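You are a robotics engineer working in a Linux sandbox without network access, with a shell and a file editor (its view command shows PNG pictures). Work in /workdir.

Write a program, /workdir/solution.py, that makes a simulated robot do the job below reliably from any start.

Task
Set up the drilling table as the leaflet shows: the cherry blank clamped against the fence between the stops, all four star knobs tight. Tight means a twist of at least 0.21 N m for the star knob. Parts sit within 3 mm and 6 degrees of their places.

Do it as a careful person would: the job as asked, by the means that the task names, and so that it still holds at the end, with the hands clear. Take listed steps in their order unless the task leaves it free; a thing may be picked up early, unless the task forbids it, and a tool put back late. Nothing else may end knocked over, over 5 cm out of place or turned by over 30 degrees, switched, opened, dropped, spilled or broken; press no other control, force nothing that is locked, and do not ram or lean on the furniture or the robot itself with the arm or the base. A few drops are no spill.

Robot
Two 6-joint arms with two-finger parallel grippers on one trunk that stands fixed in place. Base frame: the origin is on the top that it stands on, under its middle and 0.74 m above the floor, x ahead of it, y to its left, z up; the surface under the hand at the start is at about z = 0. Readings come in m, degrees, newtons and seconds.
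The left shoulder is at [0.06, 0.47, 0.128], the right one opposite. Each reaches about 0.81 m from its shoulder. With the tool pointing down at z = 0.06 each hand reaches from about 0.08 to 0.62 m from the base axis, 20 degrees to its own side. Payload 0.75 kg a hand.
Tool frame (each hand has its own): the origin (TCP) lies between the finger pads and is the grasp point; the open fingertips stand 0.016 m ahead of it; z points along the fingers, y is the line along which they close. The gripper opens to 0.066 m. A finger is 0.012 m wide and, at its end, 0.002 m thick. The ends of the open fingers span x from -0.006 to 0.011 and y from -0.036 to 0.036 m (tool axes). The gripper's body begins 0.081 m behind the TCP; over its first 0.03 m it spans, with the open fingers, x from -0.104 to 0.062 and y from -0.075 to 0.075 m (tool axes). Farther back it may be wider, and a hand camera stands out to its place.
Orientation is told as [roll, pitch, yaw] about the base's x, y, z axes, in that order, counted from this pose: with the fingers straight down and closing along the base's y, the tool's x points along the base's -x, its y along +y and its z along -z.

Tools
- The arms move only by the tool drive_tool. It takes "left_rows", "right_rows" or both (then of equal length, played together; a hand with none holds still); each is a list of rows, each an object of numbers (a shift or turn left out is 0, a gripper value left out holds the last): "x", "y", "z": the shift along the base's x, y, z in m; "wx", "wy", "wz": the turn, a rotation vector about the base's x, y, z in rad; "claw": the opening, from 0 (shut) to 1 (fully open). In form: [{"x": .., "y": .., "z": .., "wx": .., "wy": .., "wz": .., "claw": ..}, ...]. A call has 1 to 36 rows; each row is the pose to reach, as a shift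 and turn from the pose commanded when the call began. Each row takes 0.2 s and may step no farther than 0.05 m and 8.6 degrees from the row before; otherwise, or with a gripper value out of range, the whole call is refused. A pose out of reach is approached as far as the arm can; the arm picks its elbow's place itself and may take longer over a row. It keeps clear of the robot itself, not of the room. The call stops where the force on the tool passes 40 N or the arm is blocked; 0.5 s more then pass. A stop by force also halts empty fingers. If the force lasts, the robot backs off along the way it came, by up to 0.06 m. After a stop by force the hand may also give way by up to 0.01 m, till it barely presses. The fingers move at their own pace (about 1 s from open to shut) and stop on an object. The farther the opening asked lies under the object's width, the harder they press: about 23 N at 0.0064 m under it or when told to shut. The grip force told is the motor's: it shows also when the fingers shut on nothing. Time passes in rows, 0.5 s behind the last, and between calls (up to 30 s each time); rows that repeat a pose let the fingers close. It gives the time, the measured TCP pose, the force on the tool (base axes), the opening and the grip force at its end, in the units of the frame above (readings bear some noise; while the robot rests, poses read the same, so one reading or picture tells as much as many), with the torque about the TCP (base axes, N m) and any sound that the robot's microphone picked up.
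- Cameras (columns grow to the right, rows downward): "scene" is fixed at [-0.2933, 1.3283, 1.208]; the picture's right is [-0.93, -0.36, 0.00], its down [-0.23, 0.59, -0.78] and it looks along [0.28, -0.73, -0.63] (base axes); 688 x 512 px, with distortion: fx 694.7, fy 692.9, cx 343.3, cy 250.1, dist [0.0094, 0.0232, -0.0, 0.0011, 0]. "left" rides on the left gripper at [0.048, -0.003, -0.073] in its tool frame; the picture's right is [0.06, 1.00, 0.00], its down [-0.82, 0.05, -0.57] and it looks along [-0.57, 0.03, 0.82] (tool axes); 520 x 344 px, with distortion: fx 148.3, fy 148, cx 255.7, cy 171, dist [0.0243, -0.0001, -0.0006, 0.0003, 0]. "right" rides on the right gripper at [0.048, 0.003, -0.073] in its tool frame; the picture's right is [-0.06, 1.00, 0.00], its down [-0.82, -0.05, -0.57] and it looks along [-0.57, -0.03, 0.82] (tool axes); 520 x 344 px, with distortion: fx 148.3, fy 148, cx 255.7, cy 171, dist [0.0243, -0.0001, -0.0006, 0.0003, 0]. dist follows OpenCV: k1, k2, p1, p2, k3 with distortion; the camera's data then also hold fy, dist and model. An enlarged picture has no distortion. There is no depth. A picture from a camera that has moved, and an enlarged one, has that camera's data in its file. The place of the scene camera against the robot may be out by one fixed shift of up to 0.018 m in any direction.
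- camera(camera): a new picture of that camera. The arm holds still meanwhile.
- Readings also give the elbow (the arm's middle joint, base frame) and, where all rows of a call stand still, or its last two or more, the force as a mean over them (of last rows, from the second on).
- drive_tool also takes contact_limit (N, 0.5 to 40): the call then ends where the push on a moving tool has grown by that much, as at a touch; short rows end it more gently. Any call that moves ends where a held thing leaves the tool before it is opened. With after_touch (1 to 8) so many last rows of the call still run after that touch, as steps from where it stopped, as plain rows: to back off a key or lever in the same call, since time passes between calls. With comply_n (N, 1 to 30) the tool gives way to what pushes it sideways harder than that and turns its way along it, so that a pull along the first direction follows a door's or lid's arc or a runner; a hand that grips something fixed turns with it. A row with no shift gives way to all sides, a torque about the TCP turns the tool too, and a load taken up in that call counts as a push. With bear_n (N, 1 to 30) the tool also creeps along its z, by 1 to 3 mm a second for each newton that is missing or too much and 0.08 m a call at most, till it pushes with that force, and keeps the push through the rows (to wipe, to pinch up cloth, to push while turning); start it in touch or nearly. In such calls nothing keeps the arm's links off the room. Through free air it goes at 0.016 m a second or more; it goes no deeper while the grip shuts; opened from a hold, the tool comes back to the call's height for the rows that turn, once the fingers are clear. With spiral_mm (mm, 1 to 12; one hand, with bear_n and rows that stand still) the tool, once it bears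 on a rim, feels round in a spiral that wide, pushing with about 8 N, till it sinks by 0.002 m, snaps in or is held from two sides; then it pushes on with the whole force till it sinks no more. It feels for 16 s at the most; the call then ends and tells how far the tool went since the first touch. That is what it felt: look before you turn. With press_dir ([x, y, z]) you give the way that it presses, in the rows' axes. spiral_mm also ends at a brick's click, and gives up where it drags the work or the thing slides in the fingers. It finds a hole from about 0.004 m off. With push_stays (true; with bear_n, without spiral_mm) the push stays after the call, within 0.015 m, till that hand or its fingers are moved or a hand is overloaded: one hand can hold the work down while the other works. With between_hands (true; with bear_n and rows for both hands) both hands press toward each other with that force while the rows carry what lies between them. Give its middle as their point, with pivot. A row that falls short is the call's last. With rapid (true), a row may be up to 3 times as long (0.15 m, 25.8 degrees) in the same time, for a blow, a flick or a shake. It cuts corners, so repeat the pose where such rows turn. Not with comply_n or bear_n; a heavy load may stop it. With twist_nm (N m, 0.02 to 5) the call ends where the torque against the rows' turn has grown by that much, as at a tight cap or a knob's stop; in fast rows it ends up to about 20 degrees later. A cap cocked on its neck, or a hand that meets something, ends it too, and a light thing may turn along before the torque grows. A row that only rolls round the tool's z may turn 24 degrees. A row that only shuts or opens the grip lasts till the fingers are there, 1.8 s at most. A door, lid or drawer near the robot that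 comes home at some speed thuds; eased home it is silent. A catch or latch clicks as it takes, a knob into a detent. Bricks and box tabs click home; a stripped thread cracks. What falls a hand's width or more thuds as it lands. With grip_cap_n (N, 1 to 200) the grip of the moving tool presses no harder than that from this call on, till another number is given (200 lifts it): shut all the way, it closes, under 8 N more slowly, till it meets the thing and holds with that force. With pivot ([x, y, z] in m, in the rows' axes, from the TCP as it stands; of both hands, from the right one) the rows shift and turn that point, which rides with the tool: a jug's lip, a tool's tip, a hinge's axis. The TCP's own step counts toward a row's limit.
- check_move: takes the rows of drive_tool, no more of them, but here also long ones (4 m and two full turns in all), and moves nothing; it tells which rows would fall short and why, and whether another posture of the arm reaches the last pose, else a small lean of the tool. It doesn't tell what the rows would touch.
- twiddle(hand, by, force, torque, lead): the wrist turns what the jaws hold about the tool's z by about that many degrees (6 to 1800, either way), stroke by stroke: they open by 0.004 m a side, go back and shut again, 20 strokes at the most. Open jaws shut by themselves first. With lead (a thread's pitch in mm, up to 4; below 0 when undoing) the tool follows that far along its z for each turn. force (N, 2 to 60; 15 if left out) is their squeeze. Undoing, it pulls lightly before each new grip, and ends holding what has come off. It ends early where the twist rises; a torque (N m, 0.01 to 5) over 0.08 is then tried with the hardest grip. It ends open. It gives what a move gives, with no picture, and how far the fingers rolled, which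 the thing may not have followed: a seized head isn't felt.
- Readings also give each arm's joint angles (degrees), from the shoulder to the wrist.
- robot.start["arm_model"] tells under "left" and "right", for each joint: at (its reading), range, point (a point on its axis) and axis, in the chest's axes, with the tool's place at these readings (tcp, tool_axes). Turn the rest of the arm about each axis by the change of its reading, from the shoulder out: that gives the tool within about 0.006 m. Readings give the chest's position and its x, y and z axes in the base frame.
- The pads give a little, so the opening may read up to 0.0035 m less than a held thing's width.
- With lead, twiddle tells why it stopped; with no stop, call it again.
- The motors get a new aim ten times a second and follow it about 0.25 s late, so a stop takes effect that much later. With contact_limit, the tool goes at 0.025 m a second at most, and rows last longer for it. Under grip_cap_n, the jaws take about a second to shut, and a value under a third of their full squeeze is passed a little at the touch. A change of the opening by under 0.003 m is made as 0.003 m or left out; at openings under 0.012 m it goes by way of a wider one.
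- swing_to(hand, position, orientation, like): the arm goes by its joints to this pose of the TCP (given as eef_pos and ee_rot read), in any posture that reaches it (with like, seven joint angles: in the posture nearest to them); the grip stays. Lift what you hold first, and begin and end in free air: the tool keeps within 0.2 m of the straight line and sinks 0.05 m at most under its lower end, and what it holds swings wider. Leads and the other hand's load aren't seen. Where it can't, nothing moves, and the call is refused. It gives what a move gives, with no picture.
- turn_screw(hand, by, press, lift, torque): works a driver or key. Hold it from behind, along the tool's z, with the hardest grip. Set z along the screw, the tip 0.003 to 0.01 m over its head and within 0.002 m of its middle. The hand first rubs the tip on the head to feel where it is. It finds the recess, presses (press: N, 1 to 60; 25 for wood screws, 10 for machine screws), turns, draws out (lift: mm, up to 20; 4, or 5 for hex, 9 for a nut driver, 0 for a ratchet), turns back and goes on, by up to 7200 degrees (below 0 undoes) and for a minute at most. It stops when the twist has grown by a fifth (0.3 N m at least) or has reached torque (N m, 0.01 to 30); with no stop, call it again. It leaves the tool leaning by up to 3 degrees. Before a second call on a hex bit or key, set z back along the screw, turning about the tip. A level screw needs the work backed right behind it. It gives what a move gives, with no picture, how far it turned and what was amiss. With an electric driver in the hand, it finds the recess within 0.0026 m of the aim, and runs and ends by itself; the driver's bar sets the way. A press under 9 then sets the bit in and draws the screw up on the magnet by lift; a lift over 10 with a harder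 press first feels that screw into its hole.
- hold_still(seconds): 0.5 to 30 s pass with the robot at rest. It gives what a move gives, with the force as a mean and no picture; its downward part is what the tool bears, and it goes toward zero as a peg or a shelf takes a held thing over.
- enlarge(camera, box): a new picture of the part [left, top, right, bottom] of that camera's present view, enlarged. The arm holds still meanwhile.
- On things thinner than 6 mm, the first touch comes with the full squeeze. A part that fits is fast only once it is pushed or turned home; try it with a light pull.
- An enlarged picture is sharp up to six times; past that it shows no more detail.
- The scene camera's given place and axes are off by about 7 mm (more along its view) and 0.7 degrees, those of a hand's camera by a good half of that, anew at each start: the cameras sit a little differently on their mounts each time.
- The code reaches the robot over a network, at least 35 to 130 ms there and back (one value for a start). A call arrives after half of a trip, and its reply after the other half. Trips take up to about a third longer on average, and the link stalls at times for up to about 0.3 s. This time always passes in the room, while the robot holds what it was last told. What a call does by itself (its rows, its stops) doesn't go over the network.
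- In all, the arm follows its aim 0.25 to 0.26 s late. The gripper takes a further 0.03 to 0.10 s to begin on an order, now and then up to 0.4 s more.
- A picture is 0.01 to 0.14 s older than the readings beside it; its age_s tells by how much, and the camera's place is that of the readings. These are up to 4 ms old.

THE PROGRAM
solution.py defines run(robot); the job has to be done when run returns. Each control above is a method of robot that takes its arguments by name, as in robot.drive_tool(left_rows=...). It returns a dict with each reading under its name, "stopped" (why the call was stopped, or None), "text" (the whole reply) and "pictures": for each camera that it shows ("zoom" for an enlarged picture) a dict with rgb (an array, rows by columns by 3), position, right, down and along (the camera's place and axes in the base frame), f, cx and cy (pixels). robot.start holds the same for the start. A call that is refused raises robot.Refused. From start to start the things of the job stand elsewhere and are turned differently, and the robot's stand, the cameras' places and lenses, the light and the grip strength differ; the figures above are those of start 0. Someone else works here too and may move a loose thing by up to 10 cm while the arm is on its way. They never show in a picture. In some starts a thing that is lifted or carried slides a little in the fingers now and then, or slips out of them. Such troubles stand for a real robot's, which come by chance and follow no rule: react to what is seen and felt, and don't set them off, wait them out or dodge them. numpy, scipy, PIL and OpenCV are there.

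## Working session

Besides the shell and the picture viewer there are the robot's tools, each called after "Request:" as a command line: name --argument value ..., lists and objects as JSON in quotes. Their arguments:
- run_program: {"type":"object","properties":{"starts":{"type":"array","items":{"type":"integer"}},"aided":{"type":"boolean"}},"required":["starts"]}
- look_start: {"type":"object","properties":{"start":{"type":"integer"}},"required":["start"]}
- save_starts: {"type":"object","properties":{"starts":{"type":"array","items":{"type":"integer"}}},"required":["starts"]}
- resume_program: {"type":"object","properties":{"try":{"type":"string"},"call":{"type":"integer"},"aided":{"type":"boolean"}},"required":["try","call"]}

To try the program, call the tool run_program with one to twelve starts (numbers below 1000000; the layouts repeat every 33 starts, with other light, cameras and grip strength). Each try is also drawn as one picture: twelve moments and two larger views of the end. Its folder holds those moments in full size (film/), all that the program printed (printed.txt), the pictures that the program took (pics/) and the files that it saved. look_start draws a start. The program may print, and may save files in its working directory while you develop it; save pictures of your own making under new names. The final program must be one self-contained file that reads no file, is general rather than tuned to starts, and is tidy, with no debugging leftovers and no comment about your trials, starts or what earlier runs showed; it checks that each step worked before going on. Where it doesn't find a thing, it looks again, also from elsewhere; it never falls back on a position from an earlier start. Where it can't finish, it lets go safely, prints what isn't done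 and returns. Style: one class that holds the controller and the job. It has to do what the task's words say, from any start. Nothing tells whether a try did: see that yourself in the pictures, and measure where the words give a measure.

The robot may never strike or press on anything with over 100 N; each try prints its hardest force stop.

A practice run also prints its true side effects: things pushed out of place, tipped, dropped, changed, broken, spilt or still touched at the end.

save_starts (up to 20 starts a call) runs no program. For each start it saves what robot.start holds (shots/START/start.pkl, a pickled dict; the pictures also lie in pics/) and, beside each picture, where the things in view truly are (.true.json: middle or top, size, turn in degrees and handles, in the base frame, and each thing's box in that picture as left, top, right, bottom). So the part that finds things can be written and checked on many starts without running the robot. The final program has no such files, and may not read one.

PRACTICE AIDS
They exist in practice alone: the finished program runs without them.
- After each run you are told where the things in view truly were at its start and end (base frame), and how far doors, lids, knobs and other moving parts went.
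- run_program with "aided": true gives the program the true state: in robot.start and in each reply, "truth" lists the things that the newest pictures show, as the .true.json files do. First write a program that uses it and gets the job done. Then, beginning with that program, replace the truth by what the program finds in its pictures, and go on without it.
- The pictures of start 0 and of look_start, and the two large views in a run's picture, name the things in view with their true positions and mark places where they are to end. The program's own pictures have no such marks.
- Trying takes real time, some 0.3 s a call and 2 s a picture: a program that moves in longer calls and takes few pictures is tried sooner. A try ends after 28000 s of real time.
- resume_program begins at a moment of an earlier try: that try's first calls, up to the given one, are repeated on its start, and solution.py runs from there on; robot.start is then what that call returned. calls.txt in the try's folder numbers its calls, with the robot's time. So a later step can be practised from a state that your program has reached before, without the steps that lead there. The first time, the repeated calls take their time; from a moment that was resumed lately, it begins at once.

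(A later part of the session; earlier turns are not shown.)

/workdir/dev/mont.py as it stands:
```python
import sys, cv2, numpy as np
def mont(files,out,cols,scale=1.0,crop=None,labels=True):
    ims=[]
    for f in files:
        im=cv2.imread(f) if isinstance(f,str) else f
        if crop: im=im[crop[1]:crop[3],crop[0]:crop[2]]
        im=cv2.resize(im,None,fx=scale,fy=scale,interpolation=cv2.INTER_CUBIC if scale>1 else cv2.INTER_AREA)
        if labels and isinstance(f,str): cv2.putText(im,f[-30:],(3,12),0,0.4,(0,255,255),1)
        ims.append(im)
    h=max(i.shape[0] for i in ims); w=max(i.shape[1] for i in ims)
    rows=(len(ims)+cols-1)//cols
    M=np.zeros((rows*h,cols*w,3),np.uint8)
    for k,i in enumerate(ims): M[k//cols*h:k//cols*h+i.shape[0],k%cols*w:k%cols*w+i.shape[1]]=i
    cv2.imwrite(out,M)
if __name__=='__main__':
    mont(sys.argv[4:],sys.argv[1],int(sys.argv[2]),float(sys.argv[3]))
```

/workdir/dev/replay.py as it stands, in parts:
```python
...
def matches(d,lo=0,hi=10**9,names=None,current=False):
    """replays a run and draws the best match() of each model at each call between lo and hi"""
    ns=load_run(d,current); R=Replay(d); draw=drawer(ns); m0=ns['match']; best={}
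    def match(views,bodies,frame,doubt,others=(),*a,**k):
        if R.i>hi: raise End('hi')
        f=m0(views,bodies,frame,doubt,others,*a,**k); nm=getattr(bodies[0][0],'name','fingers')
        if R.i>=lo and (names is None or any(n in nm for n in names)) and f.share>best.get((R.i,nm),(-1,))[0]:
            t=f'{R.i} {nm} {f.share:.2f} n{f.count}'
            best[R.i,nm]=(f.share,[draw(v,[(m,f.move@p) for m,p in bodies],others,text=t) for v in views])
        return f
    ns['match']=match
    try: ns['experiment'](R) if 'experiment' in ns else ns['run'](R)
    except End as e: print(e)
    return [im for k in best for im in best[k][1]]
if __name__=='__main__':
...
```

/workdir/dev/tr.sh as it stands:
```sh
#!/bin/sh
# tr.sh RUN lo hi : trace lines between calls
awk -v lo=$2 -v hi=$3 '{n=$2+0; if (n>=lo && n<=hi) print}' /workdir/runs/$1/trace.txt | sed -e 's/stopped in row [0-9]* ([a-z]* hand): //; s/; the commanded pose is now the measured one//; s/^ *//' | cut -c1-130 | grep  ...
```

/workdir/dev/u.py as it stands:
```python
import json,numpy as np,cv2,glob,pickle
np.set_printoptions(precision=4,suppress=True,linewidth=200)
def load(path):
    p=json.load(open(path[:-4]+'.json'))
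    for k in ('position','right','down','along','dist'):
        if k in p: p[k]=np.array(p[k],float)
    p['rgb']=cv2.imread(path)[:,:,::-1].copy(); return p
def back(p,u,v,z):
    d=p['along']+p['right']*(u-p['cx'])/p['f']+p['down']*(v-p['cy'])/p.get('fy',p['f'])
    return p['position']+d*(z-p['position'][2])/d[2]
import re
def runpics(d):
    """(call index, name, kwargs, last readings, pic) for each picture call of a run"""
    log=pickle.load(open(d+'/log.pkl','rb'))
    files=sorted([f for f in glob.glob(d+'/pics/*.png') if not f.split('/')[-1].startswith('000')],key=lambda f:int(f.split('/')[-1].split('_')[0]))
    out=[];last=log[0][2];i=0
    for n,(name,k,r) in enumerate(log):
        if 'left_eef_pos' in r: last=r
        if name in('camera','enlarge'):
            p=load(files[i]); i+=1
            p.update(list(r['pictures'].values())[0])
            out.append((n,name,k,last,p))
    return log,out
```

Request:
run_program --starts '[33,2,3,4,6,7,8,10,11,12,14,15]'

```text
start 33: the program ran to its end; ended at 3047 s after 1335 calls; force stops 0; side effects: none; picture: runs/026_start33/film.png
truly, at the start (base frame, m): drilling table middle [0.395, 0.06, 0.044], turned -90.0 degrees; backer insert middle [0.453, 0.463, 0.009], turned -73.0 degrees; maple fence middle [0.224, 0.021, 0.029], turned -87.0 degrees; cherry rail blank middle [0.338, 0.324, 0.01], turned -5.0 degrees; stop block middle [0.535, 0.332, 0.029], turned 1.0 degrees; walnut riser middle [0.413, -0.427, 0.015], turned -55.0 degrees; hold-down arm middle [0.067, -0.151, 0.008], turned 15.0 degrees; stop block middle [0.276, 0.416, 0.029], turned 102.0 degrees; walnut riser middle [0.121, -0.045, 0.015], turned 125.0 degrees; hold-down arm middle [0.134, -0.254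, 0.008], turned -128.0 degrees; star knob middle [0.22, -0.263, 0.011], turned -108.0 degrees; star knob middle [0.202, -0.335, 0.011], turned -85.0 degrees; star knob middle [0.288, -0.281, 0.011], turned -71.0 degrees; star knob middle [0.346, -0.376, 0.011], turned -5.0 degrees; drilling table leaflet middle [0.67, -0.041, 0.133], turned -87.0 degrees
truly, at the end (base frame, m): drilling table middle [0.394, 0.061, 0.044], turned -89.0 degrees; backer insert middle [0.413, 0.062, 0.021], turned -89.0 degrees; maple fence middle [0.464, 0.062, 0.059], turned -89.0 degrees; cherry rail blank middle [0.417, 0.059, 0.04], turned -89.0 degrees; stop block middle [0.462, 0.197, 0.06], turned 91.0 degrees; walnut riser middle [0.35, -0.009, 0.04], turned 91.0 degrees; hold-down arm middle [0.374, 0.131, 0.057], turned -89.0 degrees; stop block middle [0.467, -0.074, 0.06], turned -89.0 degrees; walnut riser middle [0.348, 0.13, 0.04], turned 91.0 degrees; hold-down arm middle [0.377, -0.008, 0.057], turned -89.0 degrees; star knob middle [0.462, 0.133, 0.085], turned -2.0 degrees; star knob middle [0.347, 0.131, 0.076], turned 180.0 degrees; star knob middle [0.35, -0.009, 0.076], turned -117.0 degrees; star knob middle [0.465, -0.007, 0.085], turned -26.0 degrees
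cpu 133 calls 1336

start 2: the program ran to its end; ended at 2333 s after 1068 calls; force stops 0; side effects: none; picture: runs/026_start2/film.png
truly, at the start (base frame, m): drilling table middle [0.395, 0.06, 0.044], turned -90.0 degrees; backer insert middle [0.599, 0.384, 0.009], turned 44.0 degrees; maple fence middle [0.186, 0.028, 0.029], turned -95.0 degrees; cherry rail blank middle [0.336, 0.28, 0.01], turned -179.0 degrees; stop block middle [0.085, 0.124, 0.029], turned -37.0 degrees; walnut riser middle [0.11, -0.233, 0.015], turned -48.0 degrees; hold-down arm middle [0.446, -0.207, 0.008], turned 106.0 degrees; stop block middle [0.384, 0.4, 0.029], turned -74.0 degrees; walnut riser middle [0.173, -0.356, 0.015], turned -122.0 degrees; hold-down arm middle [0.275, -0.422, 0.008], turned 84.0 degrees; star knob middle [0.238, -0.254, 0.011], turned -108.0 degrees; star knob middle [0.26, -0.339, 0.011], turned -70.0 degrees; star knob middle [0.414, -0.332, 0.011], turned -53.0 degrees; star knob middle [0.352, -0.234, 0.011], turned 90.0 degrees; drilling table leaflet middle [0.685, 0.09, 0.133], turned -83.0 degrees
truly, at the end (base frame, m): drilling table middle [0.392, 0.059, 0.044], turned -90.0 degrees; backer insert middle [0.413, 0.059, 0.021], turned 0.0 degrees; maple fence middle [0.463, 0.059, 0.059], turned -90.0 degrees; cherry rail blank middle [0.415, 0.058, 0.04], turned 90.0 degrees; stop block middle [0.463, 0.194, 0.06], turned 90.0 degrees; walnut riser middle [0.348, 0.129, 0.04], turned 90.0 degrees; hold-down arm middle [0.375, 0.129, 0.057], turned -91.0 degrees; stop block middle [0.462, -0.077, 0.06], turned 91.0 degrees; walnut riser middle [0.347, -0.01, 0.04], turned -90.0 degrees; hold-down arm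 middle [0.374, -0.01, 0.057], turned -90.0 degrees; star knob middle [0.463, 0.129, 0.085], turned -122.0 degrees; star knob middle [0.462, -0.011, 0.085], turned -61.0 degrees; star knob middle [0.347, -0.01, 0.076], turned -81.0 degrees; star knob middle [0.348, 0.13, 0.076], turned 44.0 degrees
cpu 123 calls 1069

start 3: the program ran to its end; ended at 2539 s after 1088 calls; force stops 0; side effects: none; picture: runs/026_start3/film.png
truly, at the start (base frame, m): drilling table middle [0.395, 0.06, 0.044], turned -90.0 degrees; backer insert middle [0.418, 0.485, 0.009], turned -37.0 degrees; maple fence middle [0.212, 0.09, 0.029], turned -87.0 degrees; cherry rail blank middle [0.4, 0.333, 0.01], turned -172.0 degrees; stop block middle [0.212, 0.376, 0.029], turned -165.0 degrees; walnut riser middle [0.481, -0.188, 0.015], turned 174.0 degrees; hold-down arm middle [0.14, -0.159, 0.008], turned 9.0 degrees; stop block middle [0.308, 0.46, 0.029], turned 109.0 degrees; walnut riser middle [0.364, -0.205, 0.017], turned -8.0 degrees; hold-down arm middle [0.386, -0.409, 0.008], turned 11.0 degrees; star knob middle [0.119, -0.253, 0.011], turned 175.0 degrees; star knob middle [0.244, -0.367, 0.011], turned -86.0 degrees; star knob middle [0.389, -0.31, 0.011], turned -42.0 degrees; star knob middle [0.311, -0.282, 0.011], turned -5.0 degrees; drilling table leaflet middle [0.648, 0.001, 0.133], turned -86.0 degrees
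truly, at the end (base frame, m): drilling table middle [0.393, 0.059, 0.044], turned -90.0 degrees; backer insert middle [0.414, 0.059, 0.021], turned 0.0 degrees; maple fence middle [0.464, 0.059, 0.059], turned 90.0 degrees; cherry rail blank middle [0.416, 0.057, 0.04], turned 90.0 degrees; stop block middle [0.463, 0.195, 0.06], turned -90.0 degrees; walnut riser middle [0.349, -0.011, 0.04], turned -90.0 degrees; hold-down arm middle [0.375, -0.01, 0.057], turned -90.0 degrees; stop block middle [0.464, -0.077, 0.06], turned -89.0 degrees; walnut riser middle [0.349, 0.13, 0.04], turned 90.0 degrees; hold-down arm middle [0.375, 0.129, 0.057], turned -90.0 degrees; star knob middle [0.464, 0.129, 0.085], turned 165.0 degrees; star knob middle [0.349, 0.129, 0.076], turned -5.0 degrees; star knob middle [0.348, -0.011, 0.076], turned -46.0 degrees; star knob middle [0.463, -0.011, 0.085], turned -29.0 degrees
cpu 138 calls 1089

start 4: the program ran to its end; ended at 2537 s after 1079 calls; force stops 0; side effects: none; picture: runs/026_start4/film.png
truly, at the start (base frame, m): drilling table middle [0.395, 0.06, 0.044], turned -90.0 degrees; backer insert middle [0.381, 0.428, 0.009], turned -65.0 degrees; maple fence middle [0.2, 0.073, 0.029], turned -101.0 degrees; cherry rail blank middle [0.357, 0.33, 0.01], turned 0.0 degrees; stop block middle [0.18, 0.307, 0.029], turned -1.0 degrees; walnut riser middle [0.249, -0.391, 0.015], turned 10.0 degrees; hold-down arm middle [0.48, -0.167, 0.008], turned 130.0 degrees; stop block middle [0.506, 0.519, 0.029], turned -88.0 degrees; walnut riser middle [0.432, -0.37, 0.015], turned -84.0 degrees; hold-down arm middle [0.08, -0.117, 0.008], turned -81.0 degrees; star knob middle [0.141, -0.186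, 0.011], turned -59.0 degrees; star knob middle [0.211, -0.328, 0.011], turned -91.0 degrees; star knob middle [0.423, -0.274, 0.011], turned -66.0 degrees; star knob middle [0.366, -0.372, 0.011], turned -65.0 degrees; drilling table leaflet middle [0.686, 0.092, 0.133], turned -79.0 degrees
truly, at the end (base frame, m): drilling table middle [0.394, 0.061, 0.044], turned -90.0 degrees; backer insert middle [0.413, 0.06, 0.021], turned -90.0 degrees; maple fence middle [0.464, 0.06, 0.059], turned 90.0 degrees; cherry rail blank middle [0.416, 0.059, 0.04], turned -90.0 degrees; stop block middle [0.463, 0.196, 0.06], turned 90.0 degrees; walnut riser middle [0.349, -0.009, 0.04], turned 90.0 degrees; hold-down arm middle [0.375, 0.131, 0.057], turned -90.0 degrees; stop block middle [0.464, -0.076, 0.06], turned 91.0 degrees; walnut riser middle [0.349, 0.131, 0.04], turned 90.0 degrees; hold-down arm middle [0.375, -0.009, 0.057], turned -90.0 degrees; star knob middle [0.464, 0.131, 0.085], turned -46.0 degrees; star knob middle [0.349, 0.131, 0.076], turned 135.0 degrees; star knob middle [0.463, -0.009, 0.085], turned -79.0 degrees; star knob middle [0.348, -0.009, 0.076], turned -62.0 degrees
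cpu 117 calls 1080

start 6: the program ran to its end; ended at 83 s after 36 calls; force stops 0; side effects: none; picture: runs/026_start6/film.png
truly, at the start (base frame, m): drilling table middle [0.395, 0.06, 0.044], turned -90.0 degrees; backer insert middle [0.566, 0.367, 0.009], turned -129.0 degrees; maple fence middle [0.184, -0.007, 0.029], turned -108.0 degrees; cherry rail blank middle [0.361, 0.279, 0.01], turned -1.0 degrees; stop block middle [0.128, 0.322, 0.029], turned -127.0 degrees; walnut riser middle [0.494, -0.279, 0.015], turned -52.0 degrees; hold-down arm middle [0.488, -0.178, 0.008], turned 85.0 degrees; stop block middle [0.39, 0.46, 0.029], turned 111.0 degrees; walnut riser middle [0.373, -0.349, 0.015], turned -96.0 degrees; hold-down arm middle [0.179, -0.307, 0.008], turned -4.0 degrees; star knob middle [0.236, -0.284, 0.011], turned -98.0 degrees; star knob middle [0.314, -0.414, 0.011], turned -62.0 degrees; star knob middle [0.377, -0.271, 0.011], turned -87.0 degrees; star knob middle [0.313, -0.345, 0.011], turned -7.0 degrees; drilling table leaflet middle [0.694, 0.045, 0.133], turned -82.0 degrees
truly, at the end (base frame, m): drilling table middle [0.395, 0.06, 0.044], turned -90.0 degrees; backer insert middle [0.566, 0.367, 0.009], turned -129.0 degrees; maple fence middle [0.184, -0.007, 0.029], turned -108.0 degrees; cherry rail blank middle [0.361, 0.279, 0.01], turned -1.0 degrees; stop block middle [0.128, 0.322, 0.029], turned -127.0 degrees; walnut riser middle [0.494, -0.279, 0.015], turned -52.0 degrees; hold-down arm middle [0.488, -0.178, 0.008], turned 85.0 degrees; stop block middle [0.39, 0.46, 0.029], turned 111.0 degrees; walnut riser middle [0.373, -0.349, 0.015], turned -96.0 degrees; hold-down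 arm middle [0.179, -0.307, 0.008], turned -4.0 degrees; star knob middle [0.236, -0.284, 0.011], turned -98.0 degrees; star knob middle [0.314, -0.414, 0.011], turned -62.0 degrees; star knob middle [0.377, -0.271, 0.011], turned -87.0 degrees; star knob middle [0.313, -0.345, 0.011], turned -7.0 degrees
Unfinished the drilling table was not found
cpu 18 calls 37

start 7: the program ran to its end; ended at 2240 s after 926 calls; force stops 0; side effects: none; picture: runs/026_start7/film.png
truly, at the start (base frame, m): drilling table middle [0.345, -0.04, 0.044], turned -90.0 degrees; backer insert middle [0.443, 0.309, 0.009], turned -105.0 degrees; maple fence middle [0.188, -0.012, 0.029], turned -94.0 degrees; cherry rail blank middle [0.255, 0.227, 0.01], turned 13.0 degrees; stop block middle [0.104, 0.028, 0.029], turned 39.0 degrees; walnut riser middle [0.047, -0.09, 0.015], turned 20.0 degrees; hold-down arm middle [0.358, -0.279, 0.008], turned -86.0 degrees; stop block middle [0.273, 0.409, 0.029], turned 64.0 degrees; walnut riser middle [0.453, -0.474, 0.015], turned 101.0 degrees; hold-down arm middle [0.372, -0.38, 0.008], turned -142.0 degrees; star knob middle [0.057, -0.319, 0.011], turned -126.0 degrees; star knob middle [0.178, -0.409, 0.011], turned -41.0 degrees; star knob middle [0.288, -0.377, 0.011], turned -35.0 degrees; star knob middle [0.171, -0.331, 0.011], turned -17.0 degrees; drilling table leaflet middle [0.615, -0.049, 0.133], turned -95.0 degrees
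truly, at the end (base frame, m): drilling table middle [0.344, -0.04, 0.044], turned -90.0 degrees; backer insert middle [0.364, -0.041, 0.021], turned 180.0 degrees; maple fence middle [0.415, -0.04, 0.059], turned -90.0 degrees; cherry rail blank middle [0.367, -0.038, 0.04], turned 90.0 degrees; stop block middle [0.414, -0.175, 0.06], turned -90.0 degrees; walnut riser middle [0.3, 0.029, 0.04], turned 90.0 degrees; hold-down arm middle [0.326, 0.029, 0.057], turned -90.0 degrees; stop block middle [0.415, 0.096, 0.06], turned 90.0 degrees; walnut riser middle [0.298, -0.11, 0.04], turned 90.0 degrees; hold-down arm middle [0.325, -0.11, 0.057], turned -90.0 degrees; star knob middle [0.414, -0.11, 0.085], turned 123.0 degrees; star knob middle [0.178, -0.409, 0.011], turned -41.0 degrees; star knob middle [0.414, 0.03, 0.085], turned -46.0 degrees; star knob middle [0.299, -0.11, 0.076], turned -64.0 degrees
Unfinished the star knob is not in its place
cpu 169 calls 927

start 8: the program ran to its end; ended at 2438 s after 1087 calls; force stops 0; side effects: none; picture: runs/026_start8/film.png
truly, at the start (base frame, m): drilling table middle [0.395, 0.06, 0.044], turned -90.0 degrees; backer insert middle [0.515, 0.441, 0.009], turned 28.0 degrees; maple fence middle [0.241, 0.074, 0.029], turned -92.0 degrees; cherry rail blank middle [0.474, 0.293, 0.01], turned 2.0 degrees; stop block middle [0.159, 0.338, 0.029], turned 28.0 degrees; walnut riser middle [0.105, -0.169, 0.015], turned -152.0 degrees; hold-down arm middle [0.135, -0.062, 0.008], turned 146.0 degrees; stop block middle [0.377, 0.393, 0.029], turned -44.0 degrees; walnut riser middle [0.121, -0.312, 0.015], turned -11.0 degrees; hold-down arm middle [0.403, -0.257, 0.008],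 turned -62.0 degrees; star knob middle [0.174, -0.244, 0.011], turned -107.0 degrees; star knob middle [0.241, -0.379, 0.011], turned -67.0 degrees; star knob middle [0.378, -0.179, 0.011], turned -56.0 degrees; star knob middle [0.335, -0.391, 0.011], turned -29.0 degrees; drilling table leaflet middle [0.7, 0.004, 0.133], turned -96.0 degrees
truly, at the end (base frame, m): drilling table middle [0.393, 0.061, 0.044], turned -90.0 degrees; backer insert middle [0.413, 0.061, 0.021], turned 0.0 degrees; maple fence middle [0.463, 0.061, 0.059], turned 90.0 degrees; cherry rail blank middle [0.416, 0.06, 0.04], turned -90.0 degrees; stop block middle [0.464, -0.075, 0.06], turned -89.0 degrees; walnut riser middle [0.348, -0.009, 0.04], turned -90.0 degrees; hold-down arm middle [0.376, -0.008, 0.057], turned -90.0 degrees; stop block middle [0.463, 0.196, 0.06], turned -90.0 degrees; walnut riser middle [0.347, 0.131, 0.04], turned 90.0 degrees; hold-down arm middle [0.374, 0.131, 0.057], turned -90.0 degrees; star knob middle [0.347, 0.131, 0.076], turned 165.0 degrees; star knob middle [0.462, 0.131, 0.085], turned -29.0 degrees; star knob middle [0.348, -0.009, 0.076], turned -73.0 degrees; star knob middle [0.463, -0.009, 0.085], turned 2.0 degrees
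cpu 123 calls 1088

start 10: the program ran to its end; ended at 2257 s after 951 calls; force stops 0; side effects: none; picture: runs/026_start10/film.png
truly, at the start (base frame, m): drilling table middle [0.395, 0.01, 0.044], turned -90.0 degrees; backer insert middle [0.432, 0.367, 0.009], turned 24.0 degrees; maple fence middle [0.24, 0.004, 0.029], turned -89.0 degrees; cherry rail blank middle [0.339, 0.277, 0.01], turned -2.0 degrees; stop block middle [0.156, 0.11, 0.029], turned 167.0 degrees; walnut riser middle [0.447, -0.238, 0.015], turned -87.0 degrees; hold-down arm middle [0.541, -0.361, 0.008], turned -39.0 degrees; stop block middle [0.078, 0.278, 0.029], turned -11.0 degrees; walnut riser middle [0.29, -0.443, 0.015], turned -61.0 degrees; hold-down arm middle [0.529, -0.232, 0.008], turned 25.0 degrees; star knob middle [0.236, -0.323, 0.011], turned -89.0 degrees; star knob middle [0.154, -0.303, 0.011], turned -86.0 degrees; star knob middle [0.36, -0.322, 0.011], turned -64.0 degrees; star knob middle [0.364, -0.428, 0.011], turned -39.0 degrees; drilling table leaflet middle [0.688, 0.097, 0.133], turned -99.0 degrees
truly, at the end (base frame, m): drilling table middle [0.392, 0.01, 0.044], turned -90.0 degrees; backer insert middle [0.412, 0.01, 0.021], turned 0.0 degrees; maple fence middle [0.463, 0.01, 0.059], turned -90.0 degrees; cherry rail blank middle [0.415, 0.01, 0.04], turned -90.0 degrees; stop block middle [0.463, -0.125, 0.06], turned 90.0 degrees; walnut riser middle [0.346, 0.081, 0.04], turned -90.0 degrees; hold-down arm middle [0.374, -0.06, 0.057], turned -90.0 degrees; stop block middle [0.462, 0.145, 0.06], turned 90.0 degrees; walnut riser middle [0.347, -0.06, 0.04], turned -90.0 degrees; hold-down arm middle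 [0.373, 0.081, 0.057], turned -90.0 degrees; star knob middle [0.347, 0.08, 0.076], turned -166.0 degrees; star knob middle [0.347, -0.06, 0.076], turned -123.0 degrees; star knob middle [0.462, -0.06, 0.085], turned -59.0 degrees; star knob middle [0.462, 0.08, 0.085], turned 70.0 degrees
cpu 102 calls 952

start 11: the program ran to its end; ended at 2451 s after 1104 calls; force stops 0; side effects: none; picture: runs/026_start11/film.png
truly, at the start (base frame, m): drilling table middle [0.395, 0.06, 0.044], turned -90.0 degrees; backer insert middle [0.458, 0.436, 0.009], turned 114.0 degrees; maple fence middle [0.233, 0.043, 0.029], turned -87.0 degrees; cherry rail blank middle [0.255, 0.297, 0.01], turned 8.0 degrees; stop block middle [0.124, 0.197, 0.029], turned -75.0 degrees; walnut riser middle [0.324, -0.444, 0.015], turned 167.0 degrees; hold-down arm middle [0.542, -0.168, 0.008], turned 77.0 degrees; stop block middle [0.243, 0.388, 0.029], turned -65.0 degrees; walnut riser middle [0.385, -0.305, 0.015], turned -26.0 degrees; hold-down arm middle [0.092, -0.31, 0.008], turned -176.0 degrees; star knob middle [0.216, -0.265, 0.011], turned -97.0 degrees; star knob middle [0.217, -0.358, 0.011], turned -110.0 degrees; star knob middle [0.431, -0.244, 0.011], turned -81.0 degrees; star knob middle [0.316, -0.356, 0.011], turned 11.0 degrees; drilling table leaflet middle [0.629, 0.176, 0.133], turned -91.0 degrees
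truly, at the end (base frame, m): drilling table middle [0.394, 0.061, 0.044], turned -90.0 degrees; backer insert middle [0.414, 0.06, 0.021], turned 90.0 degrees; maple fence middle [0.464, 0.06, 0.059], turned -90.0 degrees; cherry rail blank middle [0.416, 0.059, 0.04], turned -90.0 degrees; stop block middle [0.463, 0.196, 0.06], turned 90.0 degrees; walnut riser middle [0.35, -0.009, 0.04], turned -90.0 degrees; hold-down arm middle [0.377, 0.13, 0.057], turned -90.0 degrees; stop block middle [0.465, -0.075, 0.06], turned 91.0 degrees; walnut riser middle [0.349, 0.131, 0.04], turned 90.0 degrees; hold-down arm middle [0.377, -0.009, 0.057], turned -90.0 degrees; star knob middle [0.464, -0.01, 0.085], turned -126.0 degrees; star knob middle [0.464, 0.13, 0.085], turned -121.0 degrees; star knob middle [0.349, 0.131, 0.076], turned -65.0 degrees; star knob middle [0.349, -0.009, 0.076], turned 0.0 degrees
cpu 124 calls 1105

start 12: the program ran to its end; ended at 2652 s after 1147 calls; force stops 0; side effects: none; picture: runs/026_start12/film.png
truly, at the start (base frame, m): drilling table middle [0.395, 0.06, 0.044], turned -90.0 degrees; backer insert middle [0.238, 0.422, 0.009], turned 131.0 degrees; maple fence middle [0.226, 0.073, 0.029], turned -92.0 degrees; cherry rail blank middle [0.307, 0.29, 0.01], turned 0.0 degrees; stop block middle [0.413, 0.444, 0.029], turned 114.0 degrees; walnut riser middle [0.124, -0.081, 0.015], turned 102.0 degrees; hold-down arm middle [0.612, -0.288, 0.008], turned 71.0 degrees; stop block middle [0.478, 0.338, 0.029], turned 143.0 degrees; walnut riser middle [0.12, -0.197, 0.015], turned 109.0 degrees; hold-down arm middle [0.465, -0.23, 0.008], turned 84.0 degrees; star knob middle [0.227,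 -0.291, 0.011], turned 180.0 degrees; star knob middle [0.242, -0.393, 0.011], turned 29.0 degrees; star knob middle [0.37, -0.234, 0.011], turned -66.0 degrees; star knob middle [0.422, -0.383, 0.011], turned -34.0 degrees; drilling table leaflet middle [0.667, -0.008, 0.133], turned -90.0 degrees
truly, at the end (base frame, m): drilling table middle [0.392, 0.06, 0.044], turned -90.0 degrees; backer insert middle [0.412, 0.06, 0.021], turned 0.0 degrees; maple fence middle [0.462, 0.059, 0.059], turned -90.0 degrees; cherry rail blank middle [0.414, 0.057, 0.04], turned -90.0 degrees; stop block middle [0.462, -0.077, 0.06], turned -88.0 degrees; walnut riser middle [0.347, -0.01, 0.04], turned 90.0 degrees; hold-down arm middle [0.374, 0.13, 0.057], turned -90.0 degrees; stop block middle [0.462, 0.194, 0.06], turned 90.0 degrees; walnut riser middle [0.347, 0.13, 0.04], turned 90.0 degrees; hold-down arm middle [0.374, -0.009, 0.057], turned -90.0 degrees; star knob middle [0.461, 0.13, 0.085], turned -166.0 degrees; star knob middle [0.347, -0.01, 0.076], turned 52.0 degrees; star knob middle [0.346, 0.13, 0.076], turned -125.0 degrees; star knob middle [0.462, -0.01, 0.085], turned -25.0 degrees
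cpu 145 calls 1148

start 14: the program ran to its end; ended at 2482 s after 1068 calls; force stops 0; side effects: none; picture: runs/026_start14/film.png
truly, at the start (base frame, m): drilling table middle [0.395, 0.06, 0.044], turned -90.0 degrees; backer insert middle [0.632, 0.401, 0.009], turned 144.0 degrees; maple fence middle [0.205, 0.051, 0.029], turned -88.0 degrees; cherry rail blank middle [0.357, 0.307, 0.01], turned 5.0 degrees; stop block middle [0.287, 0.472, 0.029], turned 71.0 degrees; walnut riser middle [0.125, -0.004, 0.015], turned 151.0 degrees; hold-down arm middle [0.46, -0.415, 0.008], turned -131.0 degrees; stop block middle [0.109, 0.228, 0.029], turned -36.0 degrees; walnut riser middle [0.055, -0.176, 0.015], turned -126.0 degrees; hold-down arm middle [0.462, -0.279, 0.008], turned -107.0 degrees; star knob middle [0.367, -0.193, 0.011], turned -61.0 degrees; star knob middle [0.129, -0.311, 0.011], turned -77.0 degrees; star knob middle [0.356, -0.279, 0.011], turned -59.0 degrees; star knob middle [0.297, -0.384, 0.011], turned -53.0 degrees; drilling table leaflet middle [0.636, 0.081, 0.133], turned -86.0 degrees
truly, at the end (base frame, m): drilling table middle [0.392, 0.061, 0.044], turned -90.0 degrees; backer insert middle [0.412, 0.061, 0.021], turned -180.0 degrees; maple fence middle [0.463, 0.061, 0.059], turned -90.0 degrees; cherry rail blank middle [0.416, 0.06, 0.04], turned -90.0 degrees; stop block middle [0.464, -0.074, 0.06], turned -89.0 degrees; walnut riser middle [0.346, 0.131, 0.04], turned -90.0 degrees; hold-down arm middle [0.374, 0.132, 0.057], turned -90.0 degrees; stop block middle [0.462, 0.196, 0.06], turned 90.0 degrees; walnut riser middle [0.347, -0.009, 0.04], turned -90.0 degrees;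 hold-down arm middle [0.374, -0.01, 0.057], turned -90.0 degrees; star knob middle [0.347, 0.131, 0.076], turned -3.0 degrees; star knob middle [0.462, 0.131, 0.085], turned -149.0 degrees; star knob middle [0.463, -0.009, 0.085], turned -61.0 degrees; star knob middle [0.348, -0.009, 0.076], turned -108.0 degrees
cpu 112 calls 1069

start 15: the program ran to its end; ended at 2503 s after 1079 calls; force stops 0; side effects: none; picture: runs/026_start15/film.png
truly, at the start (base frame, m): drilling table middle [0.395, 0.06, 0.044], turned -90.0 degrees; backer insert middle [0.45, 0.405, 0.009], turned -173.0 degrees; maple fence middle [0.236, 0.052, 0.029], turned -90.0 degrees; cherry rail blank middle [0.441, 0.305, 0.01], turned 9.0 degrees; stop block middle [0.352, 0.425, 0.029], turned -80.0 degrees; walnut riser middle [0.153, -0.098, 0.015], turned 148.0 degrees; hold-down arm middle [0.405, -0.221, 0.008], turned 166.0 degrees; stop block middle [0.244, 0.378, 0.029], turned -109.0 degrees; walnut riser middle [0.39, -0.33, 0.015], turned -175.0 degrees; hold-down arm middle [0.508, -0.206, 0.008], turned -121.0 degrees; star knob middle [0.18, -0.248, 0.011], turned -96.0 degrees; star knob middle [0.208, -0.371, 0.011], turned -97.0 degrees; star knob middle [0.303, -0.249, 0.011], turned -83.0 degrees; star knob middle [0.28, -0.352, 0.011], turned -36.0 degrees; drilling table leaflet middle [0.673, 0.025, 0.133], turned -92.0 degrees
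truly, at the end (base frame, m): drilling table middle [0.393, 0.06, 0.044], turned -90.0 degrees; backer insert middle [0.413, 0.06, 0.021], turned 180.0 degrees; maple fence middle [0.463, 0.06, 0.059], turned -90.0 degrees; cherry rail blank middle [0.415, 0.06, 0.04], turned -90.0 degrees; stop block middle [0.463, 0.195, 0.06], turned -90.0 degrees; walnut riser middle [0.347, 0.13, 0.04], turned -90.0 degrees; hold-down arm middle [0.375, 0.13, 0.057], turned -90.0 degrees; stop block middle [0.463, -0.075, 0.06], turned 91.0 degrees; walnut riser middle [0.348, -0.01, 0.04], turned -90.0 degrees; hold-down arm middle [0.374, -0.011, 0.057], turned -90.0 degrees; star knob middle [0.463, -0.01, 0.085], turned -147.0 degrees; star knob middle [0.463, 0.13, 0.085], turned -90.0 degrees; star knob middle [0.348, -0.01, 0.076], turned -105.0 degrees; star knob middle [0.348, 0.13, 0.076], turned -157.0 degrees
cpu 141 calls 1080
```

```bash
cd /workdir; cat > dev/sum.sh <<'E'
#!/bin/sh
for d in "$@"; do printf "%s: feel %s tq %s | " $d $(grep -a -c "feel " /workdir/runs/$d/trace.txt) $(grep -a -c "torque grew" /workdir/runs/$d/trace.txt); echo; grep -a -E "EVENT|survey|plan .*none|(pick|sink|deliver|screw|examine|check_grip|approach|find_fingers|find_table|calibrate) [0-9-]+ (False|None)|put_back|travel [0-9-]+ False|drilling table 0\.[0-5]|restore|right_up" /workdir/runs/$d/trace.txt | grep -a -v -E "torque grew|survey 4[0-9]-.*'fence', 'blank', 'block', 'block', 'arm', 'arm', 'insert', 'riser', 'riser', 'knob', 'knob', 'knob', 'knob'" | sed -e 's/stopped in row [0-9]* ([a-z]* hand): //; s/; the commanded pose is now the measured one//; s/^ */  /' | tr -d "'," | cut -c1-130; done
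E
dev/sum.sh $(cd runs; ls -d 026_*); cat runs/026_start6/trace.txt
```

```text
026_start10: feel 5 tq 9 | 
026_start11: feel 2 tq 8 | 
026_start12: feel 5 tq 8 | 
  examine 175-176 False star knob 0.03 24.2 -444.7 0.9 -0.0 0.4 29.5
  survey 177-213 [blank block block arm arm riser riser knob knob knob knob]
  pick 173-213 False
  deliver 173-213 False
026_start14: feel 4 tq 8 | 
026_start15: feel 1 tq 8 | 
  examine 80-81 False backer insert 0.01 55.7 344.6 -1.3 -0.2 0.0 7.0
  survey 82-118 [fence blank block block arm arm insert riser riser knob knob knob knob]
  pick 79-118 False
  deliver 79-118 False
026_start2: feel 1 tq 8 | 
026_start3: feel 3 tq 8 | 
  examine 109-110 False maple fence 0.06 -179.7 30.0 -0.7 0.3 -3.4 2.5
  survey 111-147 [fence blank block block arm arm riser riser knob knob knob knob]
  pick 108-147 False
  deliver 108-147 False
026_start33: feel 15 tq 8 | 
  m 582 drilling table 0.57 92 0.2 -0.2 -0.3 0.0 0.0 -0.1
  m 582 drilling table 0.56 94 0.1 -0.2 -0.3 -0.1 -0.1 -0.2
  m 589 drilling table 0.56 88 0.1 -0.2 -0.6 0.0 0.0 -0.0
  m 589 drilling table 0.58 94 0.1 -0.0 -0.7 0.1 -0.1 -0.1
  m 597 drilling table 0.59 88 -0.2 -0.5 -0.2 0.1 -0.0 0.1
  m 605 drilling table 0.46 46 0.2 -0.0 0.3 0.0 -0.0 -0.0
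  m 605 drilling table 0.47 46 0.2 0.4 0.4 0.3 0.0 -0.1
  m 613 drilling table 0.51 25 0.0 -0.1 -0.0 0.0 -0.0 0.0
  m 613 drilling table 0.53 24 -0.0 -0.1 -0.0 0.2 -0.1 0.2
  m 635 drilling table 0.46 91 -0.0 0.3 0.2 -0.1 0.1 -0.2
  m 635 drilling table 0.47 94 0.2 0.6 0.2 -0.2 0.5 -0.5
  m 648 drilling table 0.53 81 -0.0 0.6 0.3 -0.2 0.2 -0.3
  m 648 drilling table 0.56 81 0.0 2.8 0.1 0.6 0.7 -1.4
  m 660 drilling table 0.59 66 0.0 1.1 0.4 -0.3 0.2 -0.3
  sink 584-665 False
  put_back 666-675 None
  deliver 567-677 False
  pick 913-920 False
  deliver 913-920 False
  examine 923-924 False hold-down arm 0.01 -324.5 -232.8 -0.7 1.1 -0.2 104.3
  survey 925-962 [arm knob knob]
  pick 921-962 False
  deliver 921-962 False
026_start4: feel 4 tq 8 | 
026_start6: feel 0 tq 0 | 
  find_table 24-36 False
026_start7: feel 3 tq 6 | 
  EVENT 117 right the held thing left the tool None [] held backer insert 276.7 -40.1 86.7 -45
  check_grip 118-117 False -63.4 1.2 65.6 -0.0 -0.5 29.7
  pick 110-120 False
  deliver 110-120 False
  examine 193-194 False star knob 0.06 -286.4 -279.2 0.9 -0.3 -0.2 -3.2
  survey 195-231 [blank block block arm arm riser riser knob knob knob knob]
  pick 192-231 False
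  deliver 192-231 False
  EVENT 567 left the held thing left the tool None [] held cherry blank 253.1 220.3 135.7 -1
  travel 567-567 False l z60.8 err -81.1 262.1 74.9 -0.4 0.2 101.9 F [1 -2 3]
  approach 567-567 None
  put_back 568-570 None
  survey 571-607 [blank arm arm riser riser knob knob]
  deliver 558-607 False
  EVENT 689 right None None [right hand out of reach approached as far as the arm can] held None 42.3 -91.1 37.8 -29.
  EVENT 690 right None None [right hand out of reach approached as far as the arm can] held None 42.7 -91.2 36.7 -29.
  EVENT 691 right None None [right hand out of reach approached as far as the arm can] held None 43.0 -92.1 36.6 -29.
  pick 685-691 False
  deliver 685-691 False
  EVENT 692 right None None [right hand out of reach approached as far as the arm can] held None 42.3 -90.9 39.3 -29.
  travel 692-692 False r z68.1 err 0.5 1.1 -28.7 -1.6 5.6 -0.1 F [0 -2 -6]
  pick 692-692 False
  deliver 692-692 False
  EVENT 697 right None None [right hand out of reach approached as far as the arm can] held None 43.6 -91.3 34.4 29.9
  EVENT 698 right None None [right hand out of reach approached as far as the arm can] held None 43.7 -91.6 34.0 29.9
  pick 693-699 False
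  deliver 693-699 False
  EVENT 911 right None None [right hand out of reach approached as far as the arm can] held None 174.1 -408.2 72.3 74
  travel 911-911 False r z59.6 err 0.4 0.7 12.6 0.2 0.0 0.2 F [1 0 7]
  pick 911-911 False
  deliver 911-911 False
  EVENT 912 right None None [right hand out of reach approached as far as the arm can] held None 173.8 -407.6 99.1 71
  travel 912-912 False r z59.1 err -0.4 0.6 40.1 0.1 -0.0 -0.2 F [1 -1 6]
  pick 912-912 False
  deliver 912-912 False
  EVENT 913 right None None [right hand out of reach approached as far as the arm can] held None 175.0 -407.8 98.9 69
  travel 913-913 False r z58.4 err 0.2 -0.2 40.5 -0.5 0.1 0.1 F [2 0 6]
  pick 913-913 False
  deliver 913-913 False
  EVENT 914 right None None [right hand out of reach approached as far as the arm can] held None 174.4 -408.6 80.1 74
  travel 914-914 False r z59.6 err 0.7 0.2 20.5 0.1 0.0 0.2 F [0 2 7]
  pick 914-914 False
  deliver 914-914 False
  EVENT 915 right None None [right hand out of reach approached as far as the arm can] held None 174.2 -408.7 99.9 72
  travel 915-915 False r z59.1 err -0.1 -0.5 40.8 -0.5 0.1 0.0 F [2 -1 6]
  pick 915-915 False
  deliver 915-915 False
  EVENT 916 right None None [right hand out of reach approached as far as the arm can] held None 175.1 -406.9 99.3 67
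  travel 916-916 False r z57.5 err -0.1 0.1 41.8 -0.0 0.2 -0.0 F [2 0 6]
  pick 916-916 False
  deliver 916-916 False
  EVENT 917 right None None [right hand out of reach approached as far as the arm can] held None 174.7 -407.5 100.5 6
  travel 917-917 False r z58.4 err -0.0 0.1 42.2 -0.3 -0.1 0.2 F [0 2 6]
  pick 917-917 False
  deliver 917-917 False
  EVENT 918 right None None [right hand out of reach approached as far as the arm can] held None 175.2 -406.7 98.9 64
  travel 918-918 False r z56.5 err -0.4 -0.1 42.4 -0.0 0.2 -0.7 F [2 0 6]
  pick 918-918 False
  deliver 918-918 False
  EVENT 919 right None None [right hand out of reach approached as far as the arm can] held None 173.4 -410.0 99.3 74
  travel 919-919 False r z59.6 err -0.4 -1.1 39.7 -0.7 -0.0 0.1 F [0 0 7]
  pick 919-919 False
  deliver 919-919 False
  EVENT 924 right None None [right hand out of reach approached as far as the arm can] held None 174.7 -408.2 44.6 71
  EVENT 925 right None None [right hand out of reach approached as far as the arm can] held None 174.5 -408.4 44.4 71
  pick 920-926 False
  deliver 920-926 False
026_start8: feel 6 tq 8 | 
find_fingers 1-2 True
find_table 3-6 True
calibrate 7-21 True
find_fingers 22-23 True
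find_table 24-36 False
```

```bash
cd /workdir && cat > /tmp/q3.py <<'E'
import pickle
log=pickle.load(open('/workdir/runs/026_start7/log.pkl','rb'))
for n in (689,697,911,912,924):
    r=log[n][2]; print(n,[ (k,v) for k,v in r.items() if 'reach' in k], r['right_joint angles'], r['right_eef_pos'], r['right_ee_rot'], r['right_elbow'])
print(log[911][2]['text'][:600])
print(log[0][2]['arm_model']['right']['range'], log[0][2]['arm_model']['right']['point'])
E
python3 /tmp/q3.py; dev/tr.sh 026_start7 683 712 | cut -c1-120; grep -a "plan 9[0-9][0-9]" runs/026_start7/trace.txt
```

```text
689 [('right hand out of reach, approached as far as the arm can', "row 5 (row 5: the arm would meet the robot's body; short by 0.005 m and 0.0 degrees)")] [95.0, 13.3, 0.0, 110.9, -4.7, 53.0, 78.6] [0.0394, -0.0851, 0.0385] [1.9, -4.4, 19.0] [0.049, -0.344, 0.4061]
697 [('right hand out of reach, approached as far as the arm can', "row 6 (row 6: the arm would meet the robot's body; short by 0.008 m and 0.0 degrees)")] [88.7, 15.6, 0.0, 108.1, 9.4, 57.1, 64.4] [0.0416, -0.0834, 0.0363] [2.3, 7.5, 19.2] [0.063, -0.332, 0.4009]
911 [('right hand out of reach, approached as far as the arm can', "row 18 (row 18: the arm would meet the robot's body; short by 0.013 m and 0.0 degrees)")] [30.8, -33.1, 0.0, 151.0, 0.6, 66.3, -20.0] [0.1764, -0.3986, 0.072] [2.0, 3.7, 50.5] [-0.0379, -0.5279, 0.4121]
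912 [('right hand out of reach, approached as far as the arm can', "row 7 (row 7: the arm would meet the robot's body; short by 0.017 m and 0.0 degrees)")] [33.2, -31.0, 0.0, 144.8, -0.8, 76.3, -16.9] [0.1751, -0.3978, 0.0982] [2.3, 9.8, 50.5] [-0.0271, -0.5271, 0.416]
924 [('right hand out of reach, approached as far as the arm can', "row 2 (row 2: the arm would meet the robot's body; short by 0.003 m and 0.0 degrees)")] [32.1, -24.1, 0.0, 152.2, -0.6, 60.8, -16.6] [0.177, -0.3987, 0.0436] [2.1, 8.6, 49.1] [0.0019, -0.506, 0.4262]
time_s: 2186.6
left_eef_pos: [0.2744, 0.4436, 0.2417]
left_ee_rot: [1.0, -1.5, -0.5]
left_force: [0.4, 0.5, 0.0]
left_moment: [-0.02, 0.03, -0.02]
left_grip_width: 0.0496
left_finger_force: 0.1
left_joint angles: [8.1, -27.9, 0.0, 114.0, -1.2, 92.6, 7.5]
left_elbow: [-0.027, 0.4822, 0.4209]
right_eef_pos: [0.1764, -0.3986, 0.072]
right_ee_rot: [2.0, 3.7, 50.5]
right_force: [0.7, 0.2, 6.8]
right_moment: [-0.14, 0.25, 0.0]
right_grip_width: 0.0502
right_finger_force: 0.0
right_joint angles: [30.8, -33.1, 0.0, 151.0, 0.6, 66.3, -20.0]
right_elbow: [-0.0379, -0.5279, 0.4121]
right hand out of reac
[[-175.0, 175.0], [-104.0, 70.0], [0.0, 0.0], [2.0, 178.0], [-175.0, 175.0], [-105.0, 126.0], [-175.0, 175.0]] [[0.06, -0.47, -0.048], [0.06, -0.47, 0.0], [0.06, -0.47, 0.0], [0.0698, -0.4684, 0.3057], [0.264, -0.4368, 0.3416], [0.3611, -0.421, 0.3595], [0.3599, -0.421, 0.2548]]
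examine 683-684 True walnut riser 0.73 -45.7 -70.2 25.1 -0.0 -0.3 -0.2
plan 685-684 walnut riser cost 6.5 right at [42.0, -90.0, 27.0] slant 6 via None
travel 685-685 True r z68.3 err -0.1 -0.2 -0.4 -0.1 0.0 -0.0 F [0, -4, -3]
examine 686-687 True walnut riser 0.75 -297.0 -50.9 -0.2 -0.2 -0.1 109.7
follow 688-688 True r z54.0 err 0.1 0.2 -0.1 -0.0 -0.1 0.1 F [1, -3, -4]
EVENT 689 right None None ['right hand out of reach, approached as far as the arm can'] held None 42.3 -91.1 37.8 -29.
follow 689-689 False r z27.1 err -0.2 0.7 10.7 -0.1 -0.1 0.3 F [-1, 2, 5]
EVENT 690 right None None ['right hand out of reach, approached as far as the arm can'] held None 42.7 -91.2 36.7 -29.
follow 690-690 False r z27.1 err 0.2 0.6 9.6 0.1 -0.1 -0.0 F [-1, 4, 5]
EVENT 691 right None None ['right hand out of reach, approached as far as the arm can'] held None 43.0 -92.1 36.6 -29.
follow 691-691 False r z68.0 err 0.5 -0.4 -31.4 -0.1 -0.2 -0.0 F [0, -7, -2]
pick 685-691 False
deliver 685-691 False
plan 692-691 walnut riser cost 6.9 right at [42.0, -92.0, 27.0] slant 12 via None
EVENT 692 right None None ['right hand out of reach, approached as far as the arm can'] held None 42.3 -90.9 39.3 -29.
travel 692-692 False r z68.1 err 0.5 1.1 -28.7 -1.6 5.6 -0.1 F [0, -2, -6]
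pick 692-692 False
deliver 692-692 False
plan 693-692 walnut riser cost 8.0 right at [44.0, -91.0, 27.0] slant 6 via None
travel 693-693 True r z67.5 err 0.1 9.2 16.4 2.7 0.2 -0.5 F [0, 2, 0]
examine 694-695 True walnut riser 0.69 -297.2 -51.3 -0.2 -0.1 0.0 109.8
follow 696-696 True r z53.5 err -0.6 -0.5 0.2 0.0 0.0 0.0 F [-1, -5, -3]
EVENT 697 right None None ['right hand out of reach, approached as far as the arm can'] held None 43.6 -91.3 34.4 29.9
follow 697-697 False r z26.5 err -0.0 0.4 7.9 -0.1 0.0 0.3 F [0, 3, 5]
EVENT 698 right None None ['right hand out of reach, approached as far as the arm can'] held None 43.7 -91.6 34.0 29.9
follow 698-698 False r z26.5 err 0.1 0.1 7.5 -0.1 0.0 0.3 F [-1, 1, 4]
follow 699-699 True r z67.5 err -0.3 0.7 1.2 0.5 0.1 -0.4 F [-1, 5, -1]
pick 693-699 False
deliver 693-699 False
plan 700-699 walnut riser cost 8.7 left at [40.0, -93.0, 27.0] slant 18 via None
park 700-700 None
travel 700-702 True l z67.9 err -0.0 -0.2 1.9 0.1 -0.3 -0.3 F [-1, 12, -4]
examine 703-704 True walnut riser 0.70 -296.9 -50.7 -0.4 0.0 0.0 109.6
follow 705-705 True l z53.7 err -0.7 -0.2 -1.4 -0.1 -0.2 -0.0 F [0, 2, 0]
follow 706-706 True l z27.1 err 0.7 0.3 -0.4 -0.1 -0.2 -0.1 F [0, 10, -3]
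claw 707-707 0.0 -> 39.4 25.5 N
follow 708-708 True l z62.1 err -0.2 -0.3 1.2 -0.2 0.2 -0.2 F [0, 0, -1]
m 710 walnut riser 0.73 412 -0.4 0.1 -0.1 0.1 0.2 -0.1
check_grip 709-710 True -297.4 -51.3 36.0 0.1 0.1 109.6
pick 700-710 True
travel 711-711 True l z114.7 err 0.5 0.7 -0.6 -0.0 0.2 0.2 F [0, 1, -1]
check_grip 712-713 True -44.7 71.2 86.7 -0.4 0.4 -179.8
approach 711-720 ..
deliver 700-737 True
install 685-737 INSTALLED walnut riser -44.4 69.8 25.3 -0.2 -0.1 -180.0
 plan 911-910 star knob cost 4.8 right at [174.0, -409.0, 22.0] slant 6 via None
 plan 912-911 star knob cost 5.9 right at [174.0, -408.0, 22.0] slant 12 via None
 plan 913-912 star knob cost 8.0 right at [175.0, -408.0, 22.0] slant 18 via None
 plan 914-913 star knob cost 9.8 right at [174.0, -409.0, 22.0] slant 6 via None
 plan 915-914 star knob cost 10.9 right at [174.0, -408.0, 22.0] slant 12 via None
 plan 916-915 star knob cost 12.4 right at [175.0, -407.0, 21.0] slant 24 via None
 plan 917-916 star knob cost 14.0 right at [175.0, -408.0, 22.0] slant 18 via None
 plan 918-917 star knob cost 15.8 right at [176.0, -407.0, 20.0] slant 30 via None
 plan 919-918 star knob cost 16.8 right at [174.0, -409.0, 22.0] slant 6 via None
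 plan 920-919 star knob cost 17.9 right at [174.0, -408.0, 22.0] slant 12 via None
```

```bash
cd /workdir && python3 dev/replay.py 026_start6 22 40 && ls runs/026_start6/pics | tail -12
```

```text
Traceback (most recent call last):
  File "/workdir/dev/replay.py", line 55, in <module>
    ims=matches('/workdir/runs/'+sys.argv[1],int(sys.argv[2]),int(sys.argv[3]),sys.argv[4].split(',') if len(sys.argv)>4 else None)
  File "/workdir/dev/replay.py", line 50, in matches
    try: ns['experiment'](R) if 'experiment' in ns else ns['run'](R)
         ~~~~~~~~~~~~~~~~^^^
  File "/workdir/runs/026_start6/solution.py", line 1604, in experiment
    job.prepare(); job.assemble()
    ~~~~~~~~~~~^^
  File "/workdir/runs/026_start6/solution.py", line 1501, in prepare
    raise Unfinished("the drilling table was not found")
prog.Unfinished: the drilling table was not found
```

```bash
cd /workdir && python3 - <<'E'
s=open('dev/replay.py').read()
s=s.replace("    except End as e: print(e)\n    return [im","    except (End,ns['Unfinished']) as e: print(e)\n    return [im")
open('dev/replay.py','w').write(s)
E
python3 dev/replay.py 026_start6 22 40 && ls runs/026_start6/pics | tail -12
```

```text
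the drilling table was not found
038_right.json
038_right.png
039_right.json
039_right.png
042_right.json
042_right.png
043_right.json
043_right.png
046_right.json
046_right.png
047_right.json
047_right.png
```

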